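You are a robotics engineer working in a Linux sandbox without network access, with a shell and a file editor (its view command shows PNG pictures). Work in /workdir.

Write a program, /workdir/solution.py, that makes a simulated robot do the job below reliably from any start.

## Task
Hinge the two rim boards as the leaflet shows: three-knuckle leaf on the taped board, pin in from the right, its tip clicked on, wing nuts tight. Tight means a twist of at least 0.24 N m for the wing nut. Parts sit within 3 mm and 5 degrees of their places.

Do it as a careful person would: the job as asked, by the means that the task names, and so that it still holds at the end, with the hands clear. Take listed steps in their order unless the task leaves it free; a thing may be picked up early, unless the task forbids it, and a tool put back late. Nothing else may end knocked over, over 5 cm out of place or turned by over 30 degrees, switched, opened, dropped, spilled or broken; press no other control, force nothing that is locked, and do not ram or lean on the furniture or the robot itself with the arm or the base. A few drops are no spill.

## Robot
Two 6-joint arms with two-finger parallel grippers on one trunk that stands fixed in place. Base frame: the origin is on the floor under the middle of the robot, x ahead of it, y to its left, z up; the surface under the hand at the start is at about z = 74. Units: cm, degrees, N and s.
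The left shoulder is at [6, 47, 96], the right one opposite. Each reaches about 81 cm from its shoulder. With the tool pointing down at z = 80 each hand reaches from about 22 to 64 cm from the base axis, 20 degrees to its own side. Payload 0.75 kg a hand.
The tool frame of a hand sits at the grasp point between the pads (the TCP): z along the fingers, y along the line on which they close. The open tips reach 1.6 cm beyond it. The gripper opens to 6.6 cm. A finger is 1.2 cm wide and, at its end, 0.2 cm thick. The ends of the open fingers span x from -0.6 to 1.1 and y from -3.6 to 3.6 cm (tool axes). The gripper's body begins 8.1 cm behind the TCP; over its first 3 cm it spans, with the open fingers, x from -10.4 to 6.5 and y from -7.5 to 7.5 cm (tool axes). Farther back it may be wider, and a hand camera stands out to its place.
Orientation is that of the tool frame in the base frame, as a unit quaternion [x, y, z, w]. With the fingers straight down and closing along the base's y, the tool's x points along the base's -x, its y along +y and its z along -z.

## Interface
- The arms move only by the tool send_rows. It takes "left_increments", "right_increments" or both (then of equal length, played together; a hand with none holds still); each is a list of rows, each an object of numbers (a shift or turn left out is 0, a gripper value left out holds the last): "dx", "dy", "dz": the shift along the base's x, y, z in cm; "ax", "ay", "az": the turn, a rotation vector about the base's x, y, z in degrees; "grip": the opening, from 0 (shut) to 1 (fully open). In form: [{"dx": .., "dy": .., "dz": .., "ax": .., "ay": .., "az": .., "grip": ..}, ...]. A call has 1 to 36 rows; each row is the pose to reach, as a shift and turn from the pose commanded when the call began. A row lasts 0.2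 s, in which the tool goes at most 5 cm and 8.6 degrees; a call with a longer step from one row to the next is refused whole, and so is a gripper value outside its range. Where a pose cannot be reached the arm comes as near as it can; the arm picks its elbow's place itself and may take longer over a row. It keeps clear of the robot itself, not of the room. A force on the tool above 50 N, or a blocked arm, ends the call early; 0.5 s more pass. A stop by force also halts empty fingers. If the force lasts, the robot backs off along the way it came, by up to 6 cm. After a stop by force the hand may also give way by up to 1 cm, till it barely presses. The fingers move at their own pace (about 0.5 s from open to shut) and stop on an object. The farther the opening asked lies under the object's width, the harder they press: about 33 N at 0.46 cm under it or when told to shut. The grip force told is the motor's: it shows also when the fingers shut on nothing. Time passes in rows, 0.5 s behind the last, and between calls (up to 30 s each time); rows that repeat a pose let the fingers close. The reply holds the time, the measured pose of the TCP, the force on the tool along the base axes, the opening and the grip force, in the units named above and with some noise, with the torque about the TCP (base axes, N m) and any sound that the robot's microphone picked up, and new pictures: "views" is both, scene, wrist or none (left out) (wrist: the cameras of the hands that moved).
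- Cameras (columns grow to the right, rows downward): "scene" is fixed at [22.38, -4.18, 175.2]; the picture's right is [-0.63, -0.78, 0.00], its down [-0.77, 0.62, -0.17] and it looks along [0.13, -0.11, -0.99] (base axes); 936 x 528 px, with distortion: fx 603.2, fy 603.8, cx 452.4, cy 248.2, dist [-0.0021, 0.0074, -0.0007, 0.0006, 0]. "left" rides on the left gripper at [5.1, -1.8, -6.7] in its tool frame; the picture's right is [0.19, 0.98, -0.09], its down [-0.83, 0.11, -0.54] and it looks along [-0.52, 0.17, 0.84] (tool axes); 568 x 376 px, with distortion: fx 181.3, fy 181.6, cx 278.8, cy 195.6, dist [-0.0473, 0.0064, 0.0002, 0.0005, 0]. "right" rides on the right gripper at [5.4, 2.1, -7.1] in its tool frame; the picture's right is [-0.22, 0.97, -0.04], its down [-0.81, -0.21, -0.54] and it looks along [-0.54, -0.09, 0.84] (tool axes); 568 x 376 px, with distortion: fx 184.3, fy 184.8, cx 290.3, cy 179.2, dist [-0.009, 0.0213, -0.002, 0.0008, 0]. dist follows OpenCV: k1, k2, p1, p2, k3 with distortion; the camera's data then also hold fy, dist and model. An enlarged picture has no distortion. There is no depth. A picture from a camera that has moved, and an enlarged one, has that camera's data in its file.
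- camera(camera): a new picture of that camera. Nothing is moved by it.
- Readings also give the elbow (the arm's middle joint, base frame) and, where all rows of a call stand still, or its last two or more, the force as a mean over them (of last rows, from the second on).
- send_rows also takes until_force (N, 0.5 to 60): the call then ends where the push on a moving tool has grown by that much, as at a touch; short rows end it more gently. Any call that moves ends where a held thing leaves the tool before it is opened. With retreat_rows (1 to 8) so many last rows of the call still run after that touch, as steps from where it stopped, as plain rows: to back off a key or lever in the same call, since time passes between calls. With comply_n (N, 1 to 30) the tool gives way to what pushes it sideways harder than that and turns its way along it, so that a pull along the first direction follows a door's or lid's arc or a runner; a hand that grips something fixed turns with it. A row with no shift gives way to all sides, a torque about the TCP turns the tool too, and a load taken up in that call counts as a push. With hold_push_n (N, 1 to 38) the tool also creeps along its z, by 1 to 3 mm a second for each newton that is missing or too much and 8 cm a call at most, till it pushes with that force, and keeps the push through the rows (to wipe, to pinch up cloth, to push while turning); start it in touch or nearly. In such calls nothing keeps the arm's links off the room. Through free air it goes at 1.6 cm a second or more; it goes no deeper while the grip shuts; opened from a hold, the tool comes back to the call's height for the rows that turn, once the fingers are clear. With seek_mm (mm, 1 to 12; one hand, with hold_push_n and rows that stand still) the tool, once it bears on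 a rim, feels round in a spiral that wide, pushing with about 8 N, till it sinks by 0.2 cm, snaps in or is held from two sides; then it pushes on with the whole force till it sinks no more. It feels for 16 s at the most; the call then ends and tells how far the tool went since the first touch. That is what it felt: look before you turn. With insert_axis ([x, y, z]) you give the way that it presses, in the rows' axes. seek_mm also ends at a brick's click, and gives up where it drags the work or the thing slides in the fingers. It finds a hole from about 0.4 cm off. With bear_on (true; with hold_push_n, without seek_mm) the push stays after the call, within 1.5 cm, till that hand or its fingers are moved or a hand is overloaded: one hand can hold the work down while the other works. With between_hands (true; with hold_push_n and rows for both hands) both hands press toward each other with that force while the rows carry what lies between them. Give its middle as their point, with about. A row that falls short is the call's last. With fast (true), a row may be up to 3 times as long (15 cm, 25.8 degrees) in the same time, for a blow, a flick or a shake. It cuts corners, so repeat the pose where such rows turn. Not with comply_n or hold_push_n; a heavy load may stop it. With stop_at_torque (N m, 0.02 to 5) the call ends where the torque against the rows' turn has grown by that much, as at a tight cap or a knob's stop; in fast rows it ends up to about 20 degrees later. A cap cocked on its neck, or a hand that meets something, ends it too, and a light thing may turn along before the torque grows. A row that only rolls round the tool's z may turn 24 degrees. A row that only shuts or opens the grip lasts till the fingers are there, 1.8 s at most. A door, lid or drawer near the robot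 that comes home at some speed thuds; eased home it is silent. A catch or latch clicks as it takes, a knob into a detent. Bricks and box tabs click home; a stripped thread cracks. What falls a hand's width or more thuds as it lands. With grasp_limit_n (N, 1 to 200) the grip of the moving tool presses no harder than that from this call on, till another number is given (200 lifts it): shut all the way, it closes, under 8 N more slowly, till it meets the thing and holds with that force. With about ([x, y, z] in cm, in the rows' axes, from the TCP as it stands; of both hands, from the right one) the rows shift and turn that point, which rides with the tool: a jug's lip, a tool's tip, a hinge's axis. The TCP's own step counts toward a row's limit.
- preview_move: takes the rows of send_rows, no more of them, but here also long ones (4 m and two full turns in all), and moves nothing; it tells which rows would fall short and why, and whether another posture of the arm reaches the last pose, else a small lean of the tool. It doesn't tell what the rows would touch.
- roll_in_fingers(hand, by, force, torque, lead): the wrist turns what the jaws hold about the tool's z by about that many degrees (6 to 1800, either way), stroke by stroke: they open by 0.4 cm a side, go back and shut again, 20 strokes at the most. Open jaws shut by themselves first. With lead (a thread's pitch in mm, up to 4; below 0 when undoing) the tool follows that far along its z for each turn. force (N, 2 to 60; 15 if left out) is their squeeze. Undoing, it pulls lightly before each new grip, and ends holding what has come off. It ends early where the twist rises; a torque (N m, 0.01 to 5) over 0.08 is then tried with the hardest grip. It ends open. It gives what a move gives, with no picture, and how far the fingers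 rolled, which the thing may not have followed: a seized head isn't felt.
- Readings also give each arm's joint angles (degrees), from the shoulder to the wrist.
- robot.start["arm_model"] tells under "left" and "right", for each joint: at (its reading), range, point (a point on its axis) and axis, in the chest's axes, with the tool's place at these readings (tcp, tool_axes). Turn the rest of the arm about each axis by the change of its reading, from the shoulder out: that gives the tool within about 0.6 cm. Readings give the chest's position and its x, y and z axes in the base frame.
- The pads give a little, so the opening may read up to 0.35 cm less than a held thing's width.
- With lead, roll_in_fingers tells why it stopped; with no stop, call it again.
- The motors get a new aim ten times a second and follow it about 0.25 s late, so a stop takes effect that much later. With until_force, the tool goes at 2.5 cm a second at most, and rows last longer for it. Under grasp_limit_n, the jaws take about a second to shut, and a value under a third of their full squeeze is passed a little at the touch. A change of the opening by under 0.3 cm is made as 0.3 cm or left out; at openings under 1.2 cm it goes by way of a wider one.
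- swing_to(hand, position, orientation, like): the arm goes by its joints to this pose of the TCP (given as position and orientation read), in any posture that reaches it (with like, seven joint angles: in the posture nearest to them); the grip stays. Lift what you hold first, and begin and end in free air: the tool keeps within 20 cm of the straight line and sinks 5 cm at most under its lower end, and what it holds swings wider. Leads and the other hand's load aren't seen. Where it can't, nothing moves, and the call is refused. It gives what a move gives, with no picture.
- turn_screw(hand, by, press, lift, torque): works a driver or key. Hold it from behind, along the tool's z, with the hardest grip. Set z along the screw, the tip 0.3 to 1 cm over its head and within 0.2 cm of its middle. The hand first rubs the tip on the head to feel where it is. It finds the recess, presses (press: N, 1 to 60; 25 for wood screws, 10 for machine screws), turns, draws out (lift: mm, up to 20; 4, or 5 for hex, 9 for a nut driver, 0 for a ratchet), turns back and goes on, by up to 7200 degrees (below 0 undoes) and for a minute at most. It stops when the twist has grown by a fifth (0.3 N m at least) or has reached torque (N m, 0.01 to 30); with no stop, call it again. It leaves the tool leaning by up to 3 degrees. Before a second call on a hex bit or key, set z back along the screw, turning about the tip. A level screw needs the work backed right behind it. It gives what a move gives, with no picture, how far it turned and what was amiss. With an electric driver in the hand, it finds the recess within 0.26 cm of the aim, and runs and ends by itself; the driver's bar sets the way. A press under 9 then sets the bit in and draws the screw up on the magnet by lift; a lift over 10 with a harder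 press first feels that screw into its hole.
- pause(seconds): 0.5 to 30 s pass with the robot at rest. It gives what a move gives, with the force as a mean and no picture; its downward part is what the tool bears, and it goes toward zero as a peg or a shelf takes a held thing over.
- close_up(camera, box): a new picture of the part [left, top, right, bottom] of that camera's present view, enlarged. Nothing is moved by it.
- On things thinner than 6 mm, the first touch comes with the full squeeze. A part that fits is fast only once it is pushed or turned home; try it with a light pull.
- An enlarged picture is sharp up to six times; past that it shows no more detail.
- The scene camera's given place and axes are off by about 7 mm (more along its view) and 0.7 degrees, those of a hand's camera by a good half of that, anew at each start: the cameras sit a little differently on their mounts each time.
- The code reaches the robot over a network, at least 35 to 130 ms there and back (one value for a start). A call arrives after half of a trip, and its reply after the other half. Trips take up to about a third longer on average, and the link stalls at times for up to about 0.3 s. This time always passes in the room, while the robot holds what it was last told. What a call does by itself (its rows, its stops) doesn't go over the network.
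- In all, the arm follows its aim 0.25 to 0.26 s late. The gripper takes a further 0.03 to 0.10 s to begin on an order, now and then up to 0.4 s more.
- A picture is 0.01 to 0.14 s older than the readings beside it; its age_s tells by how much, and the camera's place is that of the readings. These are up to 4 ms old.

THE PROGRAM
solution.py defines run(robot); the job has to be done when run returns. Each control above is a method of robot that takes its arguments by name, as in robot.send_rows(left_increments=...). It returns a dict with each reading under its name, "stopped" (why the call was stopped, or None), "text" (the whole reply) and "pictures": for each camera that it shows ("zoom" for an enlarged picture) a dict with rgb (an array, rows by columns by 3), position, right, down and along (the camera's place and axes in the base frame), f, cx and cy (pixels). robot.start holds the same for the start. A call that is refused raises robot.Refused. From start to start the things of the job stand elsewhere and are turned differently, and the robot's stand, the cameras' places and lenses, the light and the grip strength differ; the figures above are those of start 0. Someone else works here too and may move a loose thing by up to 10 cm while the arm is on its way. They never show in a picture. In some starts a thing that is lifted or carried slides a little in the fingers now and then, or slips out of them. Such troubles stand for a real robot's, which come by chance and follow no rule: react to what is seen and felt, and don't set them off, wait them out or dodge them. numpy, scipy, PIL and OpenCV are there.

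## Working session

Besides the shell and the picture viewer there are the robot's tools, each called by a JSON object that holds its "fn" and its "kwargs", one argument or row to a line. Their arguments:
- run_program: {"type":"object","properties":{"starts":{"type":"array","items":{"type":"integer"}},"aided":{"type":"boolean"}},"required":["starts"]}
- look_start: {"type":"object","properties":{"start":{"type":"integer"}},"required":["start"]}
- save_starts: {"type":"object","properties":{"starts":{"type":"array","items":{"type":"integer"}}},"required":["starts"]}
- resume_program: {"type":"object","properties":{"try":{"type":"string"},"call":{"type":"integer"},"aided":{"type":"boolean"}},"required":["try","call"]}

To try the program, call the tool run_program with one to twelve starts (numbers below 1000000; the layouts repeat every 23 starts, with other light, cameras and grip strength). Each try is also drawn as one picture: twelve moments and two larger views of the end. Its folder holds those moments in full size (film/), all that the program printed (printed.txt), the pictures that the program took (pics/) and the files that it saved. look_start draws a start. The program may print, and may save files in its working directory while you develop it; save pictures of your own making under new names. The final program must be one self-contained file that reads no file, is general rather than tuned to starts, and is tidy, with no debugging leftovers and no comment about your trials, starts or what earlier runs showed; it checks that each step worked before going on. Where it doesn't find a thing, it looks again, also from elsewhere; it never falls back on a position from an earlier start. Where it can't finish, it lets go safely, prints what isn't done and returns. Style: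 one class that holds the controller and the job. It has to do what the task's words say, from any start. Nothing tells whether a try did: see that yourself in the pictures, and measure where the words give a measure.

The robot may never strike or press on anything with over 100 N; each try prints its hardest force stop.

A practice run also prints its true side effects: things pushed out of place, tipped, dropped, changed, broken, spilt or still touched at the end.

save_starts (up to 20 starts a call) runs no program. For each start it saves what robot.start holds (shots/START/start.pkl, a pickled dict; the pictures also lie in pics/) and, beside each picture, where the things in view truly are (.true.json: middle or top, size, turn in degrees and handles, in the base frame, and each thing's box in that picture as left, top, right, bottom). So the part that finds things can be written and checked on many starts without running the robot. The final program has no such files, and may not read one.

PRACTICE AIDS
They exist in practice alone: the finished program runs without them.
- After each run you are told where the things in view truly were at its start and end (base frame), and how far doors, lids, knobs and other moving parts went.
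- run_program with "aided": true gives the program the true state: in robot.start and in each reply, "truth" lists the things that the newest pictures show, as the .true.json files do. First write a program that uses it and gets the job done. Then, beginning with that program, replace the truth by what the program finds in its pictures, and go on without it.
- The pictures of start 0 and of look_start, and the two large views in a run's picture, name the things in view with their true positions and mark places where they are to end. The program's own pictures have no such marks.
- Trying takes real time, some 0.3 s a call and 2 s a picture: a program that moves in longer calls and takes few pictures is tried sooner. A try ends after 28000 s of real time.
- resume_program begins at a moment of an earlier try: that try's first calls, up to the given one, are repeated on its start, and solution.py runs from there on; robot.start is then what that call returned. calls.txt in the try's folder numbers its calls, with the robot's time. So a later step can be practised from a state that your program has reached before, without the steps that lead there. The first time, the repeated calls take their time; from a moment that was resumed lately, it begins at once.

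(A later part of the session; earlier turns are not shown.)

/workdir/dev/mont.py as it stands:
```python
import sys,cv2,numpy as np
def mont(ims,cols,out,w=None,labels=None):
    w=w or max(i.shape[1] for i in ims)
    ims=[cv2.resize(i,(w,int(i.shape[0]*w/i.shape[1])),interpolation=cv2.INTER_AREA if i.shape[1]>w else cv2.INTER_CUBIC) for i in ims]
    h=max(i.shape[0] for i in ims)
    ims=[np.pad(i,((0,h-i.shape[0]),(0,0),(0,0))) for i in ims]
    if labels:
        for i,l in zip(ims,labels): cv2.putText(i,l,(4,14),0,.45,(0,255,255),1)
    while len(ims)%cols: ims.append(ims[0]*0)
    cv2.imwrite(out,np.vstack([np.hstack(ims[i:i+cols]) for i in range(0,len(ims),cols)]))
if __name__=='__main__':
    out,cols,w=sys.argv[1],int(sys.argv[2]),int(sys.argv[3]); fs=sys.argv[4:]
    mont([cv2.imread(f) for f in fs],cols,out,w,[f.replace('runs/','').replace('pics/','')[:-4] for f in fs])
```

View /workdir/dev/a.jpg

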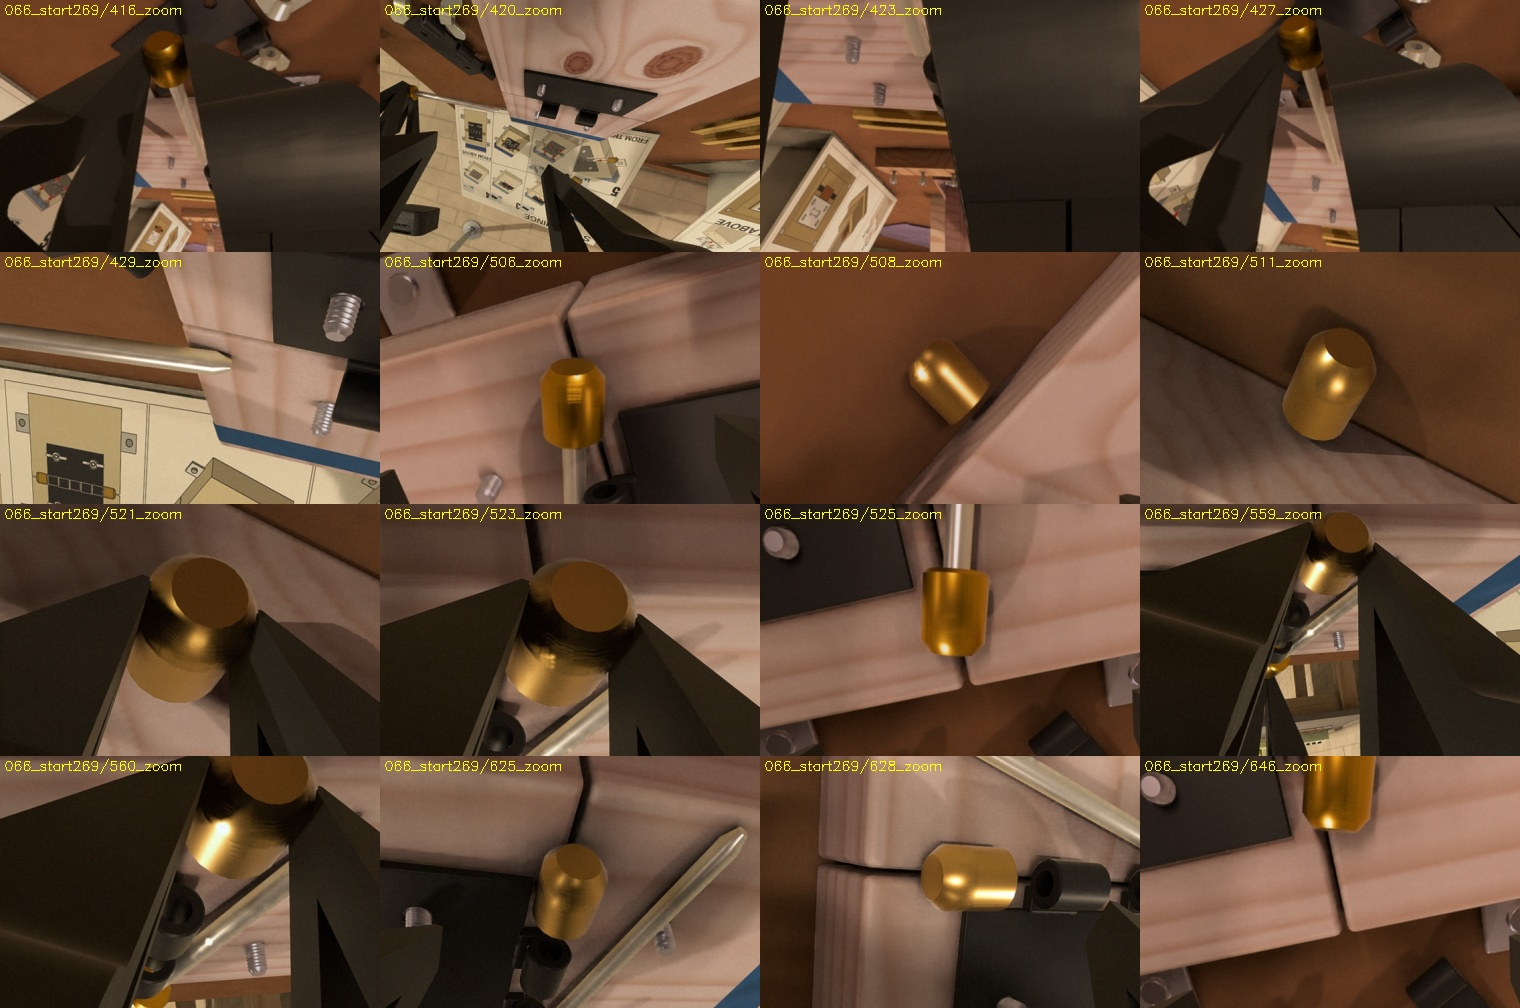

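```bash
cd /workdir && P=runs/066_start269/pics && python3 dev/mont.py dev/a.jpg 5 300 $(for n in 158 172 174 175 193 198 202 204 216 228 232 235 238 240 243 254 256 257 271 276 280 283 314 317 320; do echo $P/${n}_zoom.png; done) && ls -la dev/a.jpg
```

```text
-rw-r--r-- 1 agent agent 446173 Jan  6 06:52 dev/a.jpg
```

View /workdir/dev/a.jpg

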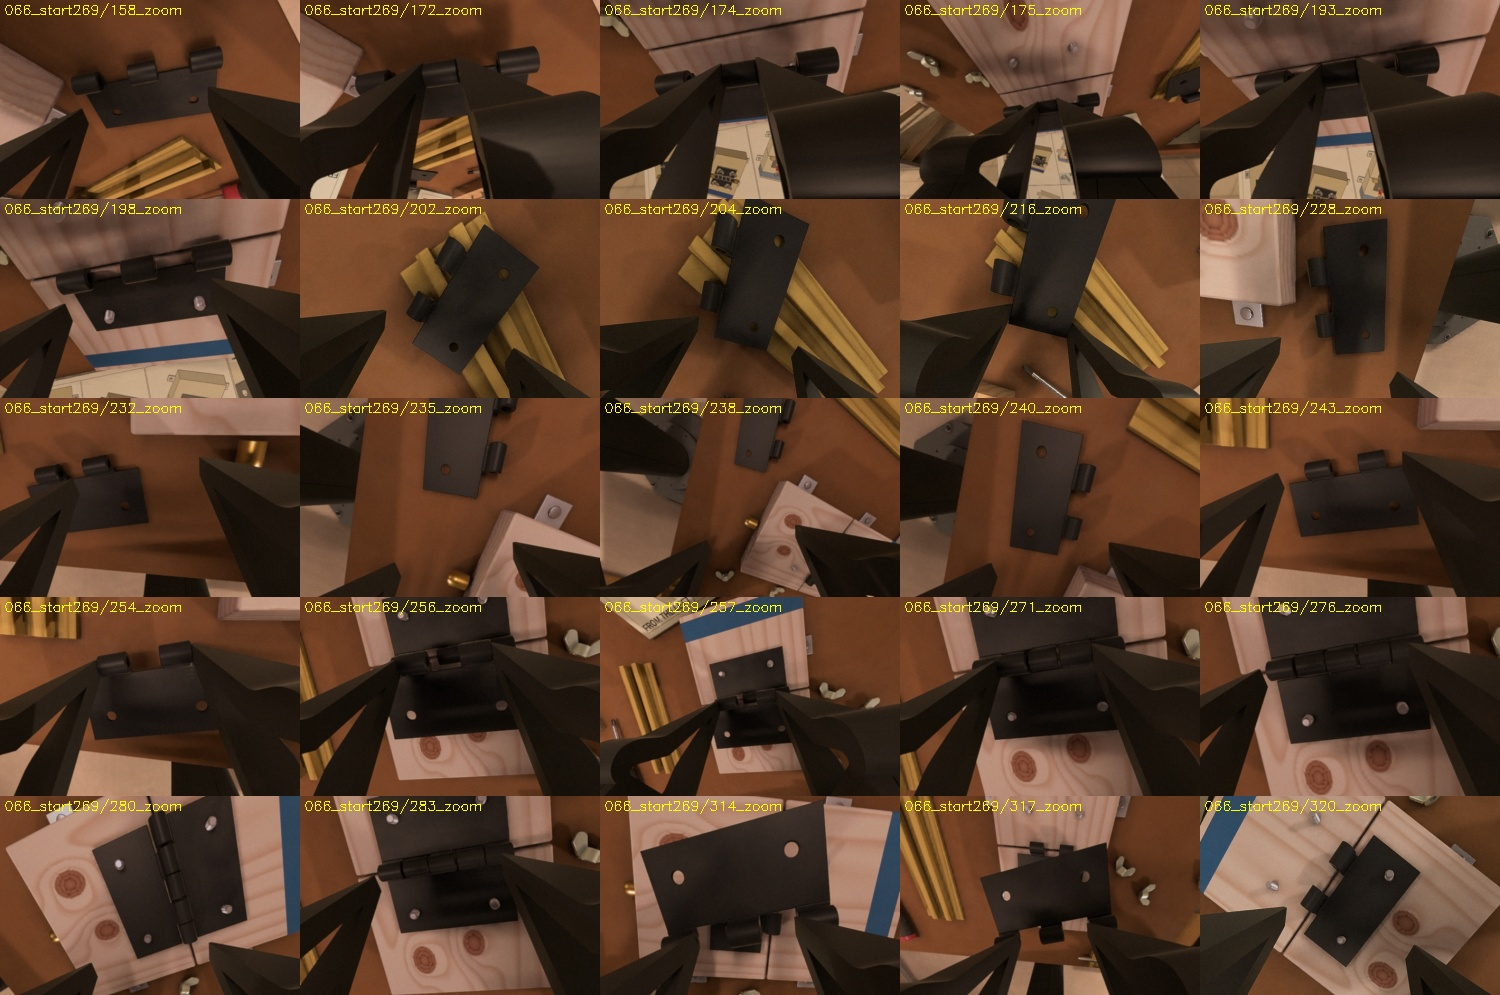

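```bash
cd /workdir && P=runs/066_start269/pics && python3 dev/mont.py dev/a.jpg 2 700 $(for n in 271 276 280 283; do echo $P/${n}_zoom.png; done) && awk '$2>497 && $2<600' runs/066_start269/calls.txt | awk '{printf "%s:%s%s ", $1,$2,substr($4,1,1)}'
```

```text
220:497.9s 221:498.0c 222:498.1c 223:499.8s 224:500.6s 225:501.4s 226:502.2s 227:503.1s 228:503.9s 229:504.7s 230:505.5s 231:506.3s 232:507.1s 233:507.9s 234:508.7s 235:509.5s 236:509.6c 237:511.4s 238:512.8s 239:514.6s 240:516.0s 241:516.0c 242:524.1s 243:527.3s 244:527.3c 245:535.9s 246:539.1s 247:539.2c 248:542.9s 249:544.9s 250:545.7s 251:546.5s 252:547.3s 253:548.1s 254:548.9s 255:549.7s 256:550.5s 257:551.3s 258:552.1s 259:552.9s 260:553.7s 261:554.5s 262:555.3s 263:556.1s 264:556.9s 265:557.7s 266:558.5s 267:559.3s 268:560.1s 269:560.9s 270:562.6s 271:564.4s 272:570.4s 273:572.2s 274:580.2s 275:582.8s 276:582.9c 277:593.4s 278:596.4s 279:596.5c 
```

View /workdir/dev/a.jpg

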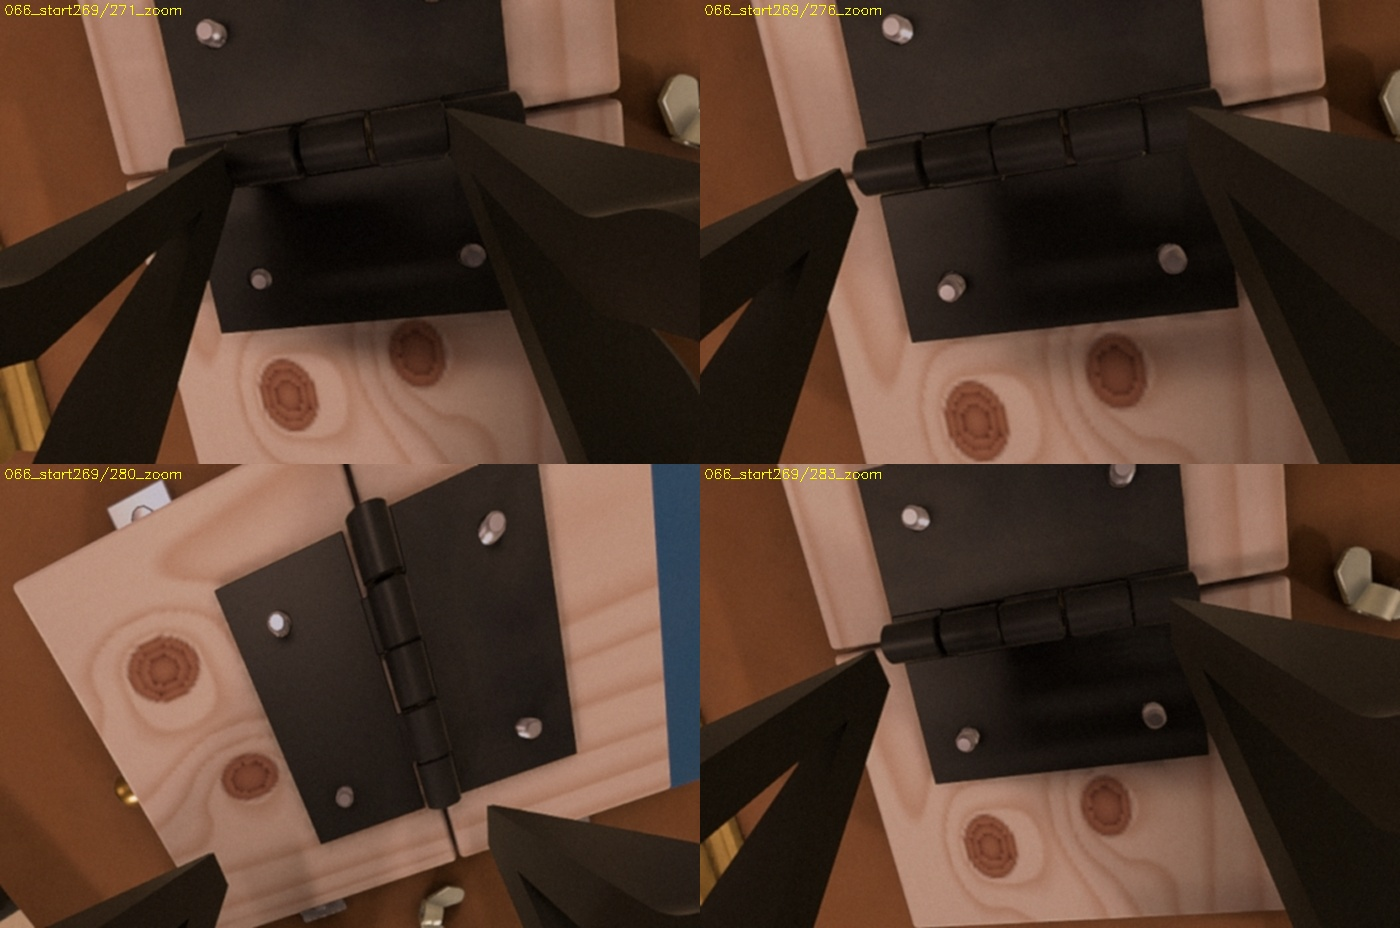

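```bash
cd /workdir && cat src/50_find.py | sed -n 95,260p; cat src/60_plan.py
```

```text
                 for kind in KIT if missing[kind] > 0}
        for kind, parts in found.items():
            for part, (ghost, spot) in product(parts, self.ghosts):
                near = norm((spot - self.middle(kind, part.pose))[:2]) < (1 if kind in ("nut", "tip") else 3)
                part.score -= 0.12 * (ghost == kind and near)
            for part in sorted(parts, key=lambda part: -part.score):
                if missing[kind] and part.score > KIT[kind][1] and not self.explained(part):
                    self.loose.append(part)
                    missing[kind] -= 1
        log('SURVEY', [(p.kind, round(float(p.score), 2), *self.middle(p.kind, p.pose)[:2].round().tolist()) for p in self.loose])  # DEV
        self.chart()

    def explained(self, part):
        """Whether a candidate is where another part lies; small ones may lie on the leaves."""
        middle, small = self.middle(part.kind, part.pose), part.kind in ("nut", "tip")
        outlines = (apply(other.pose, corners_of(self.shapes[other.kind]))
                    for other in self.loose + self.fitted[2 * small:])
        return any(lookup(grown(footprint(points), 0.4), middle) for points in outlines)

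    def chart(self, without=None, leeway=0.0):
        """Heights that the fingers must clear, and the wider ones for the hand and for travel.

        Whatever is not bare table counts as clutter, the taller the farther behind the boards.
        Round the part that is left out, leeway makes these guesses less cautious.
        """
        clutter = ~self.bare
        heights = np.full(clutter.shape, self.table, np.float32)
        things = self.loose + self.fitted + [make_part(kind, self.board) for kind in ("board", "brackets")]
        for thing in things:
            shape = self.shapes[thing.kind]
            clutter &= ~grown(footprint(apply(thing.pose, corners_of(shape))),
                              1.4 + leeway * (thing is without))
            for body in shape.solids if thing is not without else ():
                heights = np.maximum(heights, roof(thing.pose, *body))
        clutter = grown(~grown(~clutter, 0.6), 0.6)
        bold = leeway and leeway * (norm(GRID[..., :2] - without.pose[:2, 3], axis=2) < 16)
        behind = apply(inv(self.board), GRID)[..., 0] - 11 - 2 * bold
        self.heights = np.maximum(heights, np.float32(self.table + 2.0 * clutter))
        tall = np.float32(self.table + clutter * (3.2 - 0.5 * bold + np.clip(2 * behind, 0, 13)))
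        tall[GRID[..., 0] < TRUNK_FRONT] = TRUNK_TOP
        self.ceiling = grown(np.maximum(heights, tall), 1.6) + 0.9

    def find(self, kind):
        for attempt in range(4):
            known = [part for part in self.loose if part.kind == kind]
            if known:
                return known[0]
            if attempt == 1:
                self.ghosts = []
            if attempt < 3:
                self.survey()
        raise RuntimeError(f"no loose {NAMES[kind]} was found")

    def forget(self, part):
        self.loose = [other for other in self.loose if other is not part]

    def note_rest(self, part):
        """A leaf or pin that lay above the table leaves its rest there, which may look like the table."""
        lowest = apply(part.pose, corners_of(self.shapes[part.kind]))[:, 2].min()
        if part.kind not in ("nut", "tip") and lowest > self.table + 0.3:
            distance = norm((GRID - self.middle(part.kind, part.pose))[..., :2], axis=2)
            self.rests |= distance < (4 if part.kind == "pin" else 6)

    def viewpoints(self, arm, spot, distances):
        """Poses in which a hand's camera sees a spot, their costs, and the rays to the camera."""
        bearing = heading(spot - arm.shoulder)
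        poses = np.array([pointing(spot, bearing + swing, tilt, roll) @ shift(-x * distance, 0, -distance)
                          for swing, tilt, roll, x, distance in product(
                              (0, -25, 25), range(0, 61, 10), range(-150, 181, 30), (0, 0.3), distances)])
        rays = apply(poses, [arm.mount[:3, 3]])[:, 0] - spot
        return poses, self.pose_costs(arm, poses, OPEN, UP), rays

    def look_at(self, arm, spot, distance):
        """Point an open hand at a spot, so that its camera sees it from above."""
        poses, costs, rays = self.viewpoints(arm, spot, [distance])
        costs += 3 * norm(rays[:, :2], axis=1) / np.abs(rays[:, 2]) + self.random.uniform(0, 0.5, len(costs))
        if np.isinf(costs.min()):
            return False
        self.park(self.other(arm))
        return self.travel(arm, poses[costs.argmin()], grip=OPEN)

    def confirm(self, part):
        """Look at a part from close by; if it is not there, look round for it and close in again."""
        def seen(arm, distance, radius):
            return (self.look_at(arm, self.middle(part.kind, part.pose), distance)
                    and self.sight(arm, part, radius))

        arms = sorted(self.arms, key=lambda arm: norm(part.pose[:3, 3] - arm.shoulder) + 12 * arm.parked)
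        return any(seen(arm, 8, 1.5) or seen(arm, 14, 7) and seen(arm, 8, 1.5) for arm in arms)

    def sight(self, arm, part, radius):
        """Measure where a loose part lies, looking up to radius from where it was.

        The tip's plain outline also suits knots and screw heads, so it has to fit better.
        """
        extent = norm(np.ptp(corners_of(self.shapes[part.kind]), axis=0)) / 2
        view = self.photo(arm, self.middle(part.kind, part.pose), extent + radius + 0.5)
        support, pose = self.recognise(view, part, radius)
        log('sight', part.kind, support, gap(part.pose, pose), 'h', pose[2, 3] - self.table, pose[2, :3], self.likeness(view, part.kind, pose)); show(view, [(self.shapes[part.kind], pose)], part.kind)  # DEV
        if support < (0.72 if part.kind == "tip" else 0.58):
            return False
        part.pose, part.rolled = self.resting(part.kind, pose, view), abs(pose[2, 1]) > 0.12
        return True

    def guesses(self, view, part, radius):
        """Lists of poses from which to fit a part: the likely ones, then those for a faint outline."""
        kind, middle = part.kind, self.middle(part.kind, part.pose)
        turned = [nudged(part.pose, np.r_[0, 0, 0, 0, 0, yaw]) for yaw in (0, -4, 4)]
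        slid = [pose for _, pose in search(view, self.shapes[kind], turned, radius, 0.1)]
        found = [other.pose for other in self.candidates(view, kind, middle, radius, 6)]
        yield [part.pose, *slid, *found[:3]]
        place = shift(*middle[:2], self.surface(middle)) @ turn(z=heading(part.pose[:3, 1]) - 90)
        offsets = np.linspace(-0.6, 0.6, 5)
        yield found[3:16] + [shift(x, y) @ place @ stance
                             for x, y, stance in product(offsets, offsets, stances(kind, self.size))]

    def recognise(self, view, part, radius):
        """The best fit of a part near its last pose, level or else leaning: support and pose."""
        kind, shape = part.kind, self.shapes[part.kind]
        twins = [self.middle(kind, other.pose) for other in self.loose + self.fitted
                 if other.kind in (kind, ALIKE.get(kind)) and other is not part]

        def rated(guess, *settings):
            pose, _, support = self.refit([view], shape, guess, *settings)
            if any(norm((self.middle(kind, pose) - twin)[:2]) < 1.3 for twin in twins):
                support = 0
            if kind == "pin":
                head = self.refit([view], self.shapes["tip"], pose, [0.05] * 6, (4, 3))[2]
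                support = np.sqrt(support * head)
            climb = abs(self.middle(kind, pose) - self.middle(kind, part.pose))[2] > 2.5
            support += 0.1 * (self.likeness(view, kind, pose) - 1 - climb - overturned(kind, pose) / 2)
            return support, spun_like(kind, pose, part.pose)

        fits = []
        for guesses in self.guesses(view, part, radius):
            fits += [rated(guess @ variant, [0.3, 0.3, 0.3, 3, 3, 8])
                     for guess in guesses for variant in lookalikes(kind, guess, self.size)]
            if max(support for support, _ in fits) > 0.78:
                break
        centre = shift(*self.middle(kind, turn()))
        for attempt in range(48):
            fits.sort(key=lambda fit: -fit[0])
            if fits[0][0] > 0.78:
                break
            lean = self.random.normal(0, [0.15, 0.15, 0.3, 14, 14, 5])
            guess = nudged(fits[attempt % 2][1] @ centre, lean) @ inv(centre)
            support, pose = rated(guess, [0.5, 0.5, 0.5, 10, 10, 10], (24, 16, 10, 6, 4, 3, 3))
            if -0.5 < apply(pose, corners_of(shape))[:, 2].min() - self.table < 5.5:
                fits.append((support - 0.05, pose))
        return max(fits, key=lambda fit: fit[0])

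    def resting(self, kind, pose, view):
        """A seen pose set on the surface under it, along the line of sight.

        Leaves and pin may lie on rests, and are only lifted out of the surface. A nut that has
        rolled on to a wing is taken nearly level, one finger down at that wing.
        """
        small = kind in ("nut", "tip")
        lowest = apply(pose, corners_of(self.shapes[kind]))[:, 2].min()
        ray = pose[:3, 3] - view.pose[:3, 3]
        above = lowest - self.surface(pose[:3, 3])
        if -1.5 < above < (0.45 if small else -0.15):
            pose = shift(*ray * (np.clip(0.3 * above, -0.05, 1) - above) / ray[2]) @ pose
        if small and abs(pose[2, 2]) < 0.7:
            pose = pose @ turn(z=0.7 * wrapped(heading(pose[2, :2]), 180) + 180 * (pose[2, 0] > 0))
        return pose

    # ------------------------------------------------------------ planning

    def pose_costs(self, arm, poses, widths, away, stretch=0.0):
        """How awkward tool poses are, if the hand comes from away; infinite if impossible."""
        costs = np.full(poses.shape[:-2], np.inf)
        live = poses[..., 2, 2] < -0.3
        poses, widths = poses[live], np.broadcast_to(widths, live.shape)[live]
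        q, q_away = (inverse(arm.shoulder, shift(*offset) @ poses) - arm.errors[:6]
                     for offset in ((0, 0, 0), away))
        room = np.minimum(joint_room(q), joint_room(q_away)) + stretch
        reached = (room > 0) & (np.abs(q - q_away).max(axis=1) < 70)
        live[live] = reached
        poses = poses[reached]
        fingers, body = (apply(poses, points) for points in hand_points(widths[reached]))
        touch = (fingers[..., 2] - lookup(self.heights, fingers)).min(axis=1)
        clear = (body[..., 2] - lookup(self.ceiling, body)).min(axis=1)
        costs[live] = np.where((touch > -0.06) & (clear > 0), 8 / (room[reached] + 3)
                               + 0.5 / (np.abs(clear) + 0.5) + 2 * (1 + poses[:, 2, 2]), np.inf)
        return costs

    def grip_costs(self, kind, places, away, margin, stretch=0.0):
        """For each place of a part, arm and grip: the least cost, and which spin has it."""
        grips = grips_for(kind, self.size)
        poses = places[:, None, None] @ spins(kind)[:, None] @ grips.poses
        widths = np.minimum(grips.widths + margin, OPEN)
        costs = np.stack([self.pose_costs(arm, poses, widths, away, stretch) for arm in self.arms], axis=1)
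        return costs.min(axis=2) + grips.costs / 2, costs.argmin(axis=2)

    def stops(self, part):
        """Free places where a part can be put down to be taken anew."""
        x, y, _ = np.moveaxis(apply(inv(self.board), GRID), 2, 0)
        free = (self.heights < self.table + 0.1) & (x > -21) & (x < 8) & (y > -23) & (y < 26)
        room = cv2.distanceTransform(np.uint8(free & ~self.rests), cv2.DIST_L2, 5) * CELL
        ease = np.minimum(room, 6) - 10 * cv2.blur(np.float32(~self.bare), (31, 31)) - 99 * (room < 2.6)
        spots = []
        for wish in ((34, 0), (36, -14), (36, 14), (30, -24), (44, -20), (40, 0), (42, 20)):
            merit = ease - 0.25 * norm(GRID[..., :2] - wish, axis=2)
            for spot in spots:
                merit -= 99 * (norm(GRID[..., :2] - spot[:2], axis=2) < 4)
            if merit.max() > -50:
                spots.append(GRID.reshape(-1, 3)[merit.argmax()] + UP * self.table)
        if part.kind.startswith("leaf"):
            spots.append(apply(part.pose, (2.2 * self.size, 0, 0)))
        places = np.array([shift(*spot) @ turn(z=yaw) @ stance for spot in spots
                           for stance in stances(part.kind, self.size)[:1 + (part.kind == "nut")]
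                           for yaw in range(0, 360, 15)]).reshape(-1, 4, 4)
        if overturned(part.kind, part.pose):
            places = np.vstack([places, places @ overturn(self.size)])
        if part.kind == "nut":
            places = np.vstack([places, [self.board @ shift(-8 * self.size, y) @ turn(z=yaw)
                                         for y in (-3, 3) for yaw in range(0, 360, 15)]])
        for _, missed in self.ghosts:
            places = places[norm(places[:, :2, 3] - missed[:2], axis=1) > 3]
        corners = corners_of(self.shapes[part.kind])
        hull = box(*np.linspace(corners.min(axis=0), corners.max(axis=0), 7).T)
        points = apply(places, hull)
        under = lookup(grown(self.heights, 0.6), points).max(axis=1)
        return places[under < np.maximum(points[..., 2].min(axis=1), self.table) + 0.5]

    def rocked(self, kind, stops, rocks):
        """For each angle, the stops tipped by it: let go there, the part falls into place."""
        edge = shift(4.95 * self.size * kind.startswith("leaf"))
        corners = corners_of(self.shapes[kind])
        drops = np.array([stops @ edge @ turn(y=rock) @ inv(edge) for rock in rocks])
        drops[..., 2, 3] += apply(stops, corners)[..., 2].min(-1) - apply(drops, corners)[..., 2].min(-1)
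        return drops

    def plan(self, part, seats, away, penalty, doubt, leeway):
        """The first move of the cheapest way to a seat, directly or by putting the part down.

        doubt is how much chance may add to a grip's cost, so that one that failed gives way;
        leeway narrows the margins that are kept to other things and to the joints' limits.
        """
        kind, grips = part.kind, grips_for(part.kind, self.size)
        self.chart(part, leeway)
        (here,), (spin,) = self.grip_costs(kind, part.pose[None], 3 * UP, 0.7, 1.4 * leeway)
        here += self.random.uniform(0, doubt, here.shape)
        if kind == "nut" and part.rolled:
            here += 25 * (1 + (part.pose @ grips.poses)[:, 2, 2])
        final = self.grip_costs(kind, shift(z=0.1 * leeway) @ seats, away, 0.4)[0].min(axis=0)
        final += [[penalty(arm, grip) for grip in grips.poses] for arm in self.arms]
        total, drops = (here + final)[None], [None]
        if total.min() > REGRIP:
            stops = self.stops(part)
            retake = self.grip_costs(kind, stops, 3 * UP, 1.4)[0]
            rocks, falls = np.transpose(releases(kind, part.pose))
            drops = self.rocked(kind, stops, rocks)
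            drops[..., 2, 3] += falls[:, None]
            leave = np.array([self.grip_costs(kind, places, 3 * UP, 1.4)[0] + REGRIP + extra
                              for places, extra in zip(drops, (rocks / 20) ** 2 + 3 * falls)])
            rest = final
            for _ in range(3):
                onward = leave + (retake + rest).min(axis=(1, 2))[:, None, None]
                rest = np.minimum(final, onward.min(axis=(0, 1), initial=np.inf))
            total = np.concatenate([total, here + onward.reshape(-1, *here.shape)])
            drops = [None, *drops.reshape(-1, 4, 4)]
        stop, hand, grip = np.unravel_index(total.argmin(), total.shape)
        move = SimpleNamespace(cost=total.min(), arm=self.arms[hand], width=grips.widths[grip],
                               grip=spins(kind)[spin[hand, grip]] @ grips.poses[grip], stop=None)
        if stop:
            places = drops[stop] @ spins(kind)
            opening = min(move.width + 1.4, OPEN)
            move.stop = places[self.pose_costs(move.arm, places @ move.grip, opening, 3 * UP).argmin()]
        return move
```

View /workdir/runs/066_start282/film.png

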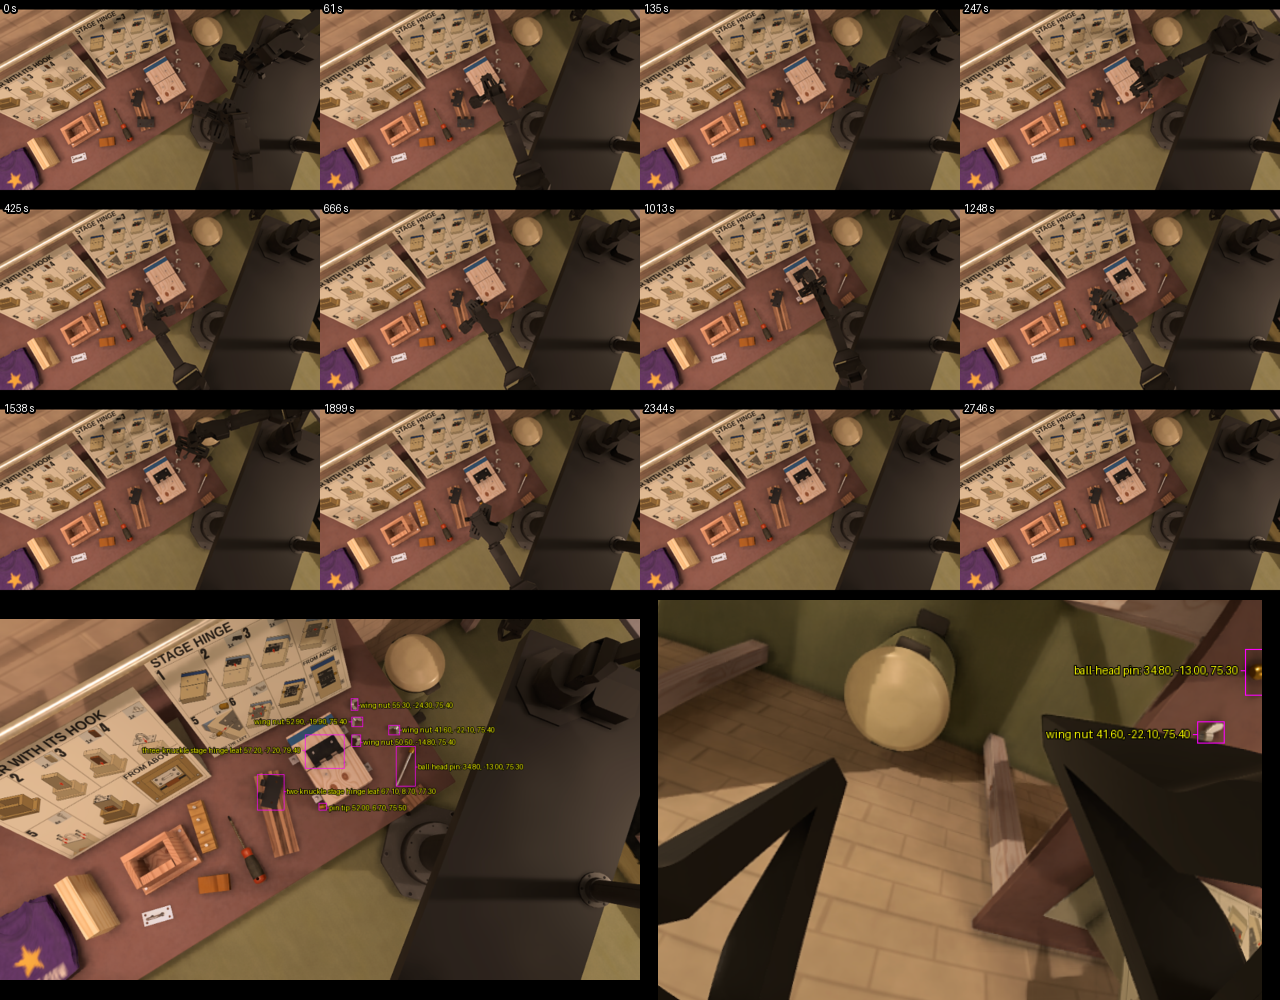

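```bash
cd /workdir && cat > dev/pt.py <<'E'
import glob,sys,os
r,a,b=sys.argv[1],float(sys.argv[2]),float(sys.argv[3])
fs=sorted(glob.glob(f'runs/{r}/pics/*_zoom.png'),key=lambda f:int(os.path.basename(f).split('_')[0]))
cs=[l.split() for l in open(f'runs/{r}/calls.txt') if 'close_up' in l]
print(len(fs),len(cs))
print(' '.join(f"{os.path.basename(f).split('_')[0]}@{int(float(c[1]))}#{c[0]}" for f,c in zip(fs,cs) if a<float(c[1])<b))
E
python3 dev/pt.py 066_start282 380 1560; sed -n 95,232p src/20_shapes.py
```

```text
457 457
205@394#175 209@405#178 218@415#187 235@439#203 237@444#205 249@456#216 253@466#220 254@466#221 255@466#222 256@466#223 257@466#224 258@466#225 259@466#226 260@466#227 263@474#229 266@485#232 269@496#235 273@508#238 277@520#242 280@529#245 283@532#247 285@535#249 288@554#252 292@565#255 318@590#281 321@594#283 348@626#309 351@637#312 378@668#338 381@680#341 409@704#368 444@752#402 446@761#404 448@769#406 450@774#408 461@785#418 488@821#444 491@832#447 501@842#457 521@870#476 525@881#480 544@906#499 548@917#502 569@944#523 571@947#525 581@958#535 602@983#555 605@995#558 615@1005#568 617@1009#570 618@1009#571 651@1034#603 656@1041#608 658@1047#610 660@1057#612 678@1078#629 680@1085#631 695@1106#646 697@1111#648 713@1127#663 715@1137#665 733@1158#683 736@1171#686 752@1188#701 754@1192#703 770@1209#719 772@1213#721 791@1232#740 793@1240#742 794@1240#743 795@1240#744 796@1240#745 797@1240#746 798@1240#747 799@1240#748 800@1240#749 803@1248#751 805@1252#753 808@1262#756 810@1264#758 813@1273#761 815@1276#763 817@1279#765 819@1282#767 822@1292#770 824@1297#772 841@1314#788 843@1321#790 844@1321#791 845@1321#792 846@1322#793 847@1322#794 848@1322#795 849@1322#796 850@1322#797 852@1329#799 855@1340#802 858@1351#805 861@1362#808 864@1373#811 866@1381#813 869@1384#815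 871@1387#817 874@1397#820 876@1404#822 877@1405#823 878@1405#824 879@1405#825 880@1405#826 881@1405#827 882@1405#828 883@1405#829 885@1411#831 887@1414#833 889@1417#835 891@1420#837 894@1431#840 897@1442#843 900@1453#846 904@1463#849 907@1475#852 909@1483#854 910@1483#855 911@1483#856 912@1483#857 913@1483#858 914@1483#859 915@1483#860 916@1483#861 918@1489#863 921@1500#866 923@1503#868 926@1515#871 929@1525#874 931@1532#876 933@1535#878 936@1538#880 939@1548#883 942@1558#886

def tip_shape(size):
    """Origin in the mouth of the bore, z out of it."""
    return make_shape(size, [cap_body()])


def nut_shape(size):
    """Origin in the middle of the seat, z up the bore, the wings along y."""
    edge = [(0.5, 0.12), (0.79, 0.12), (1.57, 0.9), (1.59, 1.49), (1.54, 1.67), (1.375, 1.77),
            (1.12, 1.775), (0.95, 1.68), (0.5, 0.96)]
    wing = np.array([(x, y, z) for x in (-0.14, 0.14) for y, z in edge])
    hub = lathe([(0.635, 0), (0.54, 0.92)])
    return make_shape(size, [hub, wing, wing * (1, -1, 1)], [ring(0.33, 0), ring(0.33, 0.92)])


def finger_shape(width):
    """Both fingers at an opening, in the tool's frame."""
    root = [(1.72, 0.66, -5), (-2.56, 0.66, -5), (2.12, 3.08, -5), (-2.0, 3.08, -5)]
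    finger = np.vstack([box((-0.17, 0.84), (0, 0.18), [FINGER_END[2]]), root]) + (0, width / 2, 0)
    return make_shape(1, [finger, finger * (1, -1, 1)])


def make_part(kind, pose, score=1.0):
    """A thing that has been seen; unseen counts how often a hand about to take it missed it."""
    return SimpleNamespace(kind=kind, pose=pose, score=score, rolled=False, unseen=0)


def stances(kind, size):
    """The ways a part rests on a level surface, with its middle over the origin."""
    if kind == "nut":
        poses = [shift(-0.8, 0, 0.635) @ turn(y=90), np.eye(4)]
    elif kind == "tip":
        poses = [shift(CAP_LENGTH / 2, 0, CAP_RADIUS) @ turn(y=90), turn(y=180)]
    elif kind == "pin":
        poses = [shift(-4, 0, CAP_RADIUS) @ turn(y=92)]
    else:
        poses = [shift(-2.2)]
    return [shift(*pose[:3, 3] * (size - 1)) @ pose for pose in poses]


def overturn(size):
    """What takes a lying leaf on to its other face, in the same place."""
    return shift(0.175 * size, 0, 1.445 * size) @ turn(y=13.8) @ turn(x=180)


def overturned(kind, pose):
    return kind.startswith("leaf") and pose[2, 2] < 0


def lookalikes(kind, pose, size):
    """Changes of a part's pose that change its outline from above but little."""
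    if kind == "nut":
        return [turn(z=roll) for roll in (0, -18, 18)]
    if kind == "pin":
        return [shift(z=slide) for slide in (0, -0.3, 0.3)]
    if kind == "tip":
        return [turn()] + [shift(z=-CAP_LENGTH * size) @ turn(x=180)] * int(abs(pose[2, 2]) < 0.5)
    return [turn(), overturn(size)]


def spins(kind):
    """Turns of a part that leave it looking the same."""
    return np.array([turn(z=z) for z in range(0, 360, 12 if kind in ("pin", "tip") else 360)])


def spun_like(kind, pose, other):
    """Of the poses in which a part looks the same, the one nearest to another pose."""
    m = pose[:3, :3].T @ other[:3, :3]
    period = {"pin": 0.1, "tip": 0.1, "nut": 180}.get(kind, 360)
    return pose @ turn(z=period * round(heading((m[0, 0] + m[1, 1], m[1, 0] - m[0, 1])) / period))


def corners_of(shape):
    return np.vstack([corners for corners, _ in shape.solids])


def grips_for(kind, size):
    """Ways to hold a part: the tool's poses in the part's frame, the widths, and costs."""
    rows = []

    def add(centre, frame, width, leans, bites, cost=0.0):
        for lean, flip, (aside, depth) in product(leans, (0, 180), bites):
            pose = (shift(*size * np.array(centre)) @ frame @ turn(y=180 + lean) @ turn(z=flip)
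                    @ shift(*(aside, 0, depth) - FINGER_END))
            rows.append((pose, width * size, cost + 0.5 * abs(aside) + 0.5 * (bites[0][1] - depth)))

    if kind == "nut":
        add((0, 0, 1.2), turn(), NUT_SPAN, range(-130, 131, 10),
            [(0, 0.7), (0, 0.4), (0.3, 0.3), (-0.3, 0.3)])
    elif kind in ("pin", "tip"):
        add((0, 0, -0.95), turn(), 2 * CAP_RADIUS, range(50, 181 if kind == "tip" else 136, 5),
            [(0, 0.45), (0, 0.3)])
        if kind == "tip":
            add((0, 0, -0.95), turn(), 2 * CAP_RADIUS, np.r_[50:71:5, 110:161:5], [(0, 0.1)], 1.5)
    else:
        leans = np.r_[-45:46:7.5, -165:-104:7.5]
        if kind == "leaf3":
            add((0, 0, AXIS_HEIGHT), turn(), 1.62, leans, [(0, 0.1)])
        else:
            add((0, 0, AXIS_HEIGHT), turn(), 5.15, leans, [(0, -0.17)])
        for y, cant in product([0] if kind == "leaf3" else [-1.765, 1.765], (0, -15, -30, -42)):
            add((0, y, AXIS_HEIGHT), turn(y=cant) @ turn(z=90), 1.2, range(-30, 31, 15),
                [(0, 0.5)], 12.0)
        inner = -0.6 if kind == "leaf3" else 0.72
        for side, cant in product((1, -1), (0, -8, 8)):
            add(((inner + 4.95) / 2, side * 3.6, 0.1 - 0.03 * abs(cant)), turn(y=cant) @ turn(z=90),
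                4.95 - inner, side * np.arange(20, 56, 5), [(0, 0.35)], 16 + abs(cant) / 4)
    poses, widths, costs = map(np.array, zip(*rows))
    return SimpleNamespace(poses=poses, widths=widths, costs=costs)


def releases(kind, pose):
    """Ways to let go of a part that lay in this pose: tipped by an angle, and from a height."""
    if kind in ("nut", "tip"):
        return [(rock, 0) for rock in (0, -10, 10, -20, 20, -28, 28)]
    if overturned(kind, pose):
        return [(rock, 0) for rock in (0, 44, 51, 58)]
    return [(0, 0)] if kind == "pin" else [(0, 0), (0, 0.8)]


def push_poses():
    """Tool poses in which a side of the shut fingers bears on the origin along z, and costs."""
    faces = ((0, 11, (0.92, 0)), (180, 20, (-0.32, 0)), (-90, 24, (0.3, 0.36)), (90, 24, (0.3, -0.36)))
    rows = [(spin @ turn(y=270 + slope + lean) @ turn(z=roll + skew) @ shift(-x, -y, -1.17),
             (lean / 10) ** 2 + (skew / 12) ** 2)
            for spin, (roll, slope, (x, y)), lean, skew
            in product(spins("tip"), faces, (-6, 0, 6, 12), (-12, 0, 12))]
    return map(np.array, zip(*rows))


def hand_points(width):
    """Outermost points of the fingers, for one or many openings, and of the hand's body."""
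    end, root = box((-0.17, 0.84), [0.2], [1.57]), box((-2.6, 2.1), [3.1], [-5])
    finger = np.vstack([end * (1, 0, 1), *np.linspace(end, root, 9)])
    finger = finger + np.multiply.outer(width, [[0, 0.5, 0]])
    body = np.vstack([box((-10.4, -6), (-2.5, 2.5), [-8.8]), box((-3, 3), (-7.5, 7.5), [-8.1]),
                      box([6.5], (-3, 3), [-6]), box((-4, 4), (-4, 4), [-18])])
    return np.concatenate([finger, finger * (1, -1, 1)], axis=-2), body
```

```bash
cd /workdir && P=runs/066_start282/pics && python3 dev/mont.py dev/a.jpg 5 310 $(for n in 209 218 237 249 292 321 351 381 461 491 501 525 548 581 615 660 680 697 715 736 754 772 791 805 824; do echo $P/${n}_zoom.png; done) && ls -la dev/a.jpg
```

```text
-rw-r--r-- 1 agent agent 538583 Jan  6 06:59 dev/a.jpg
```

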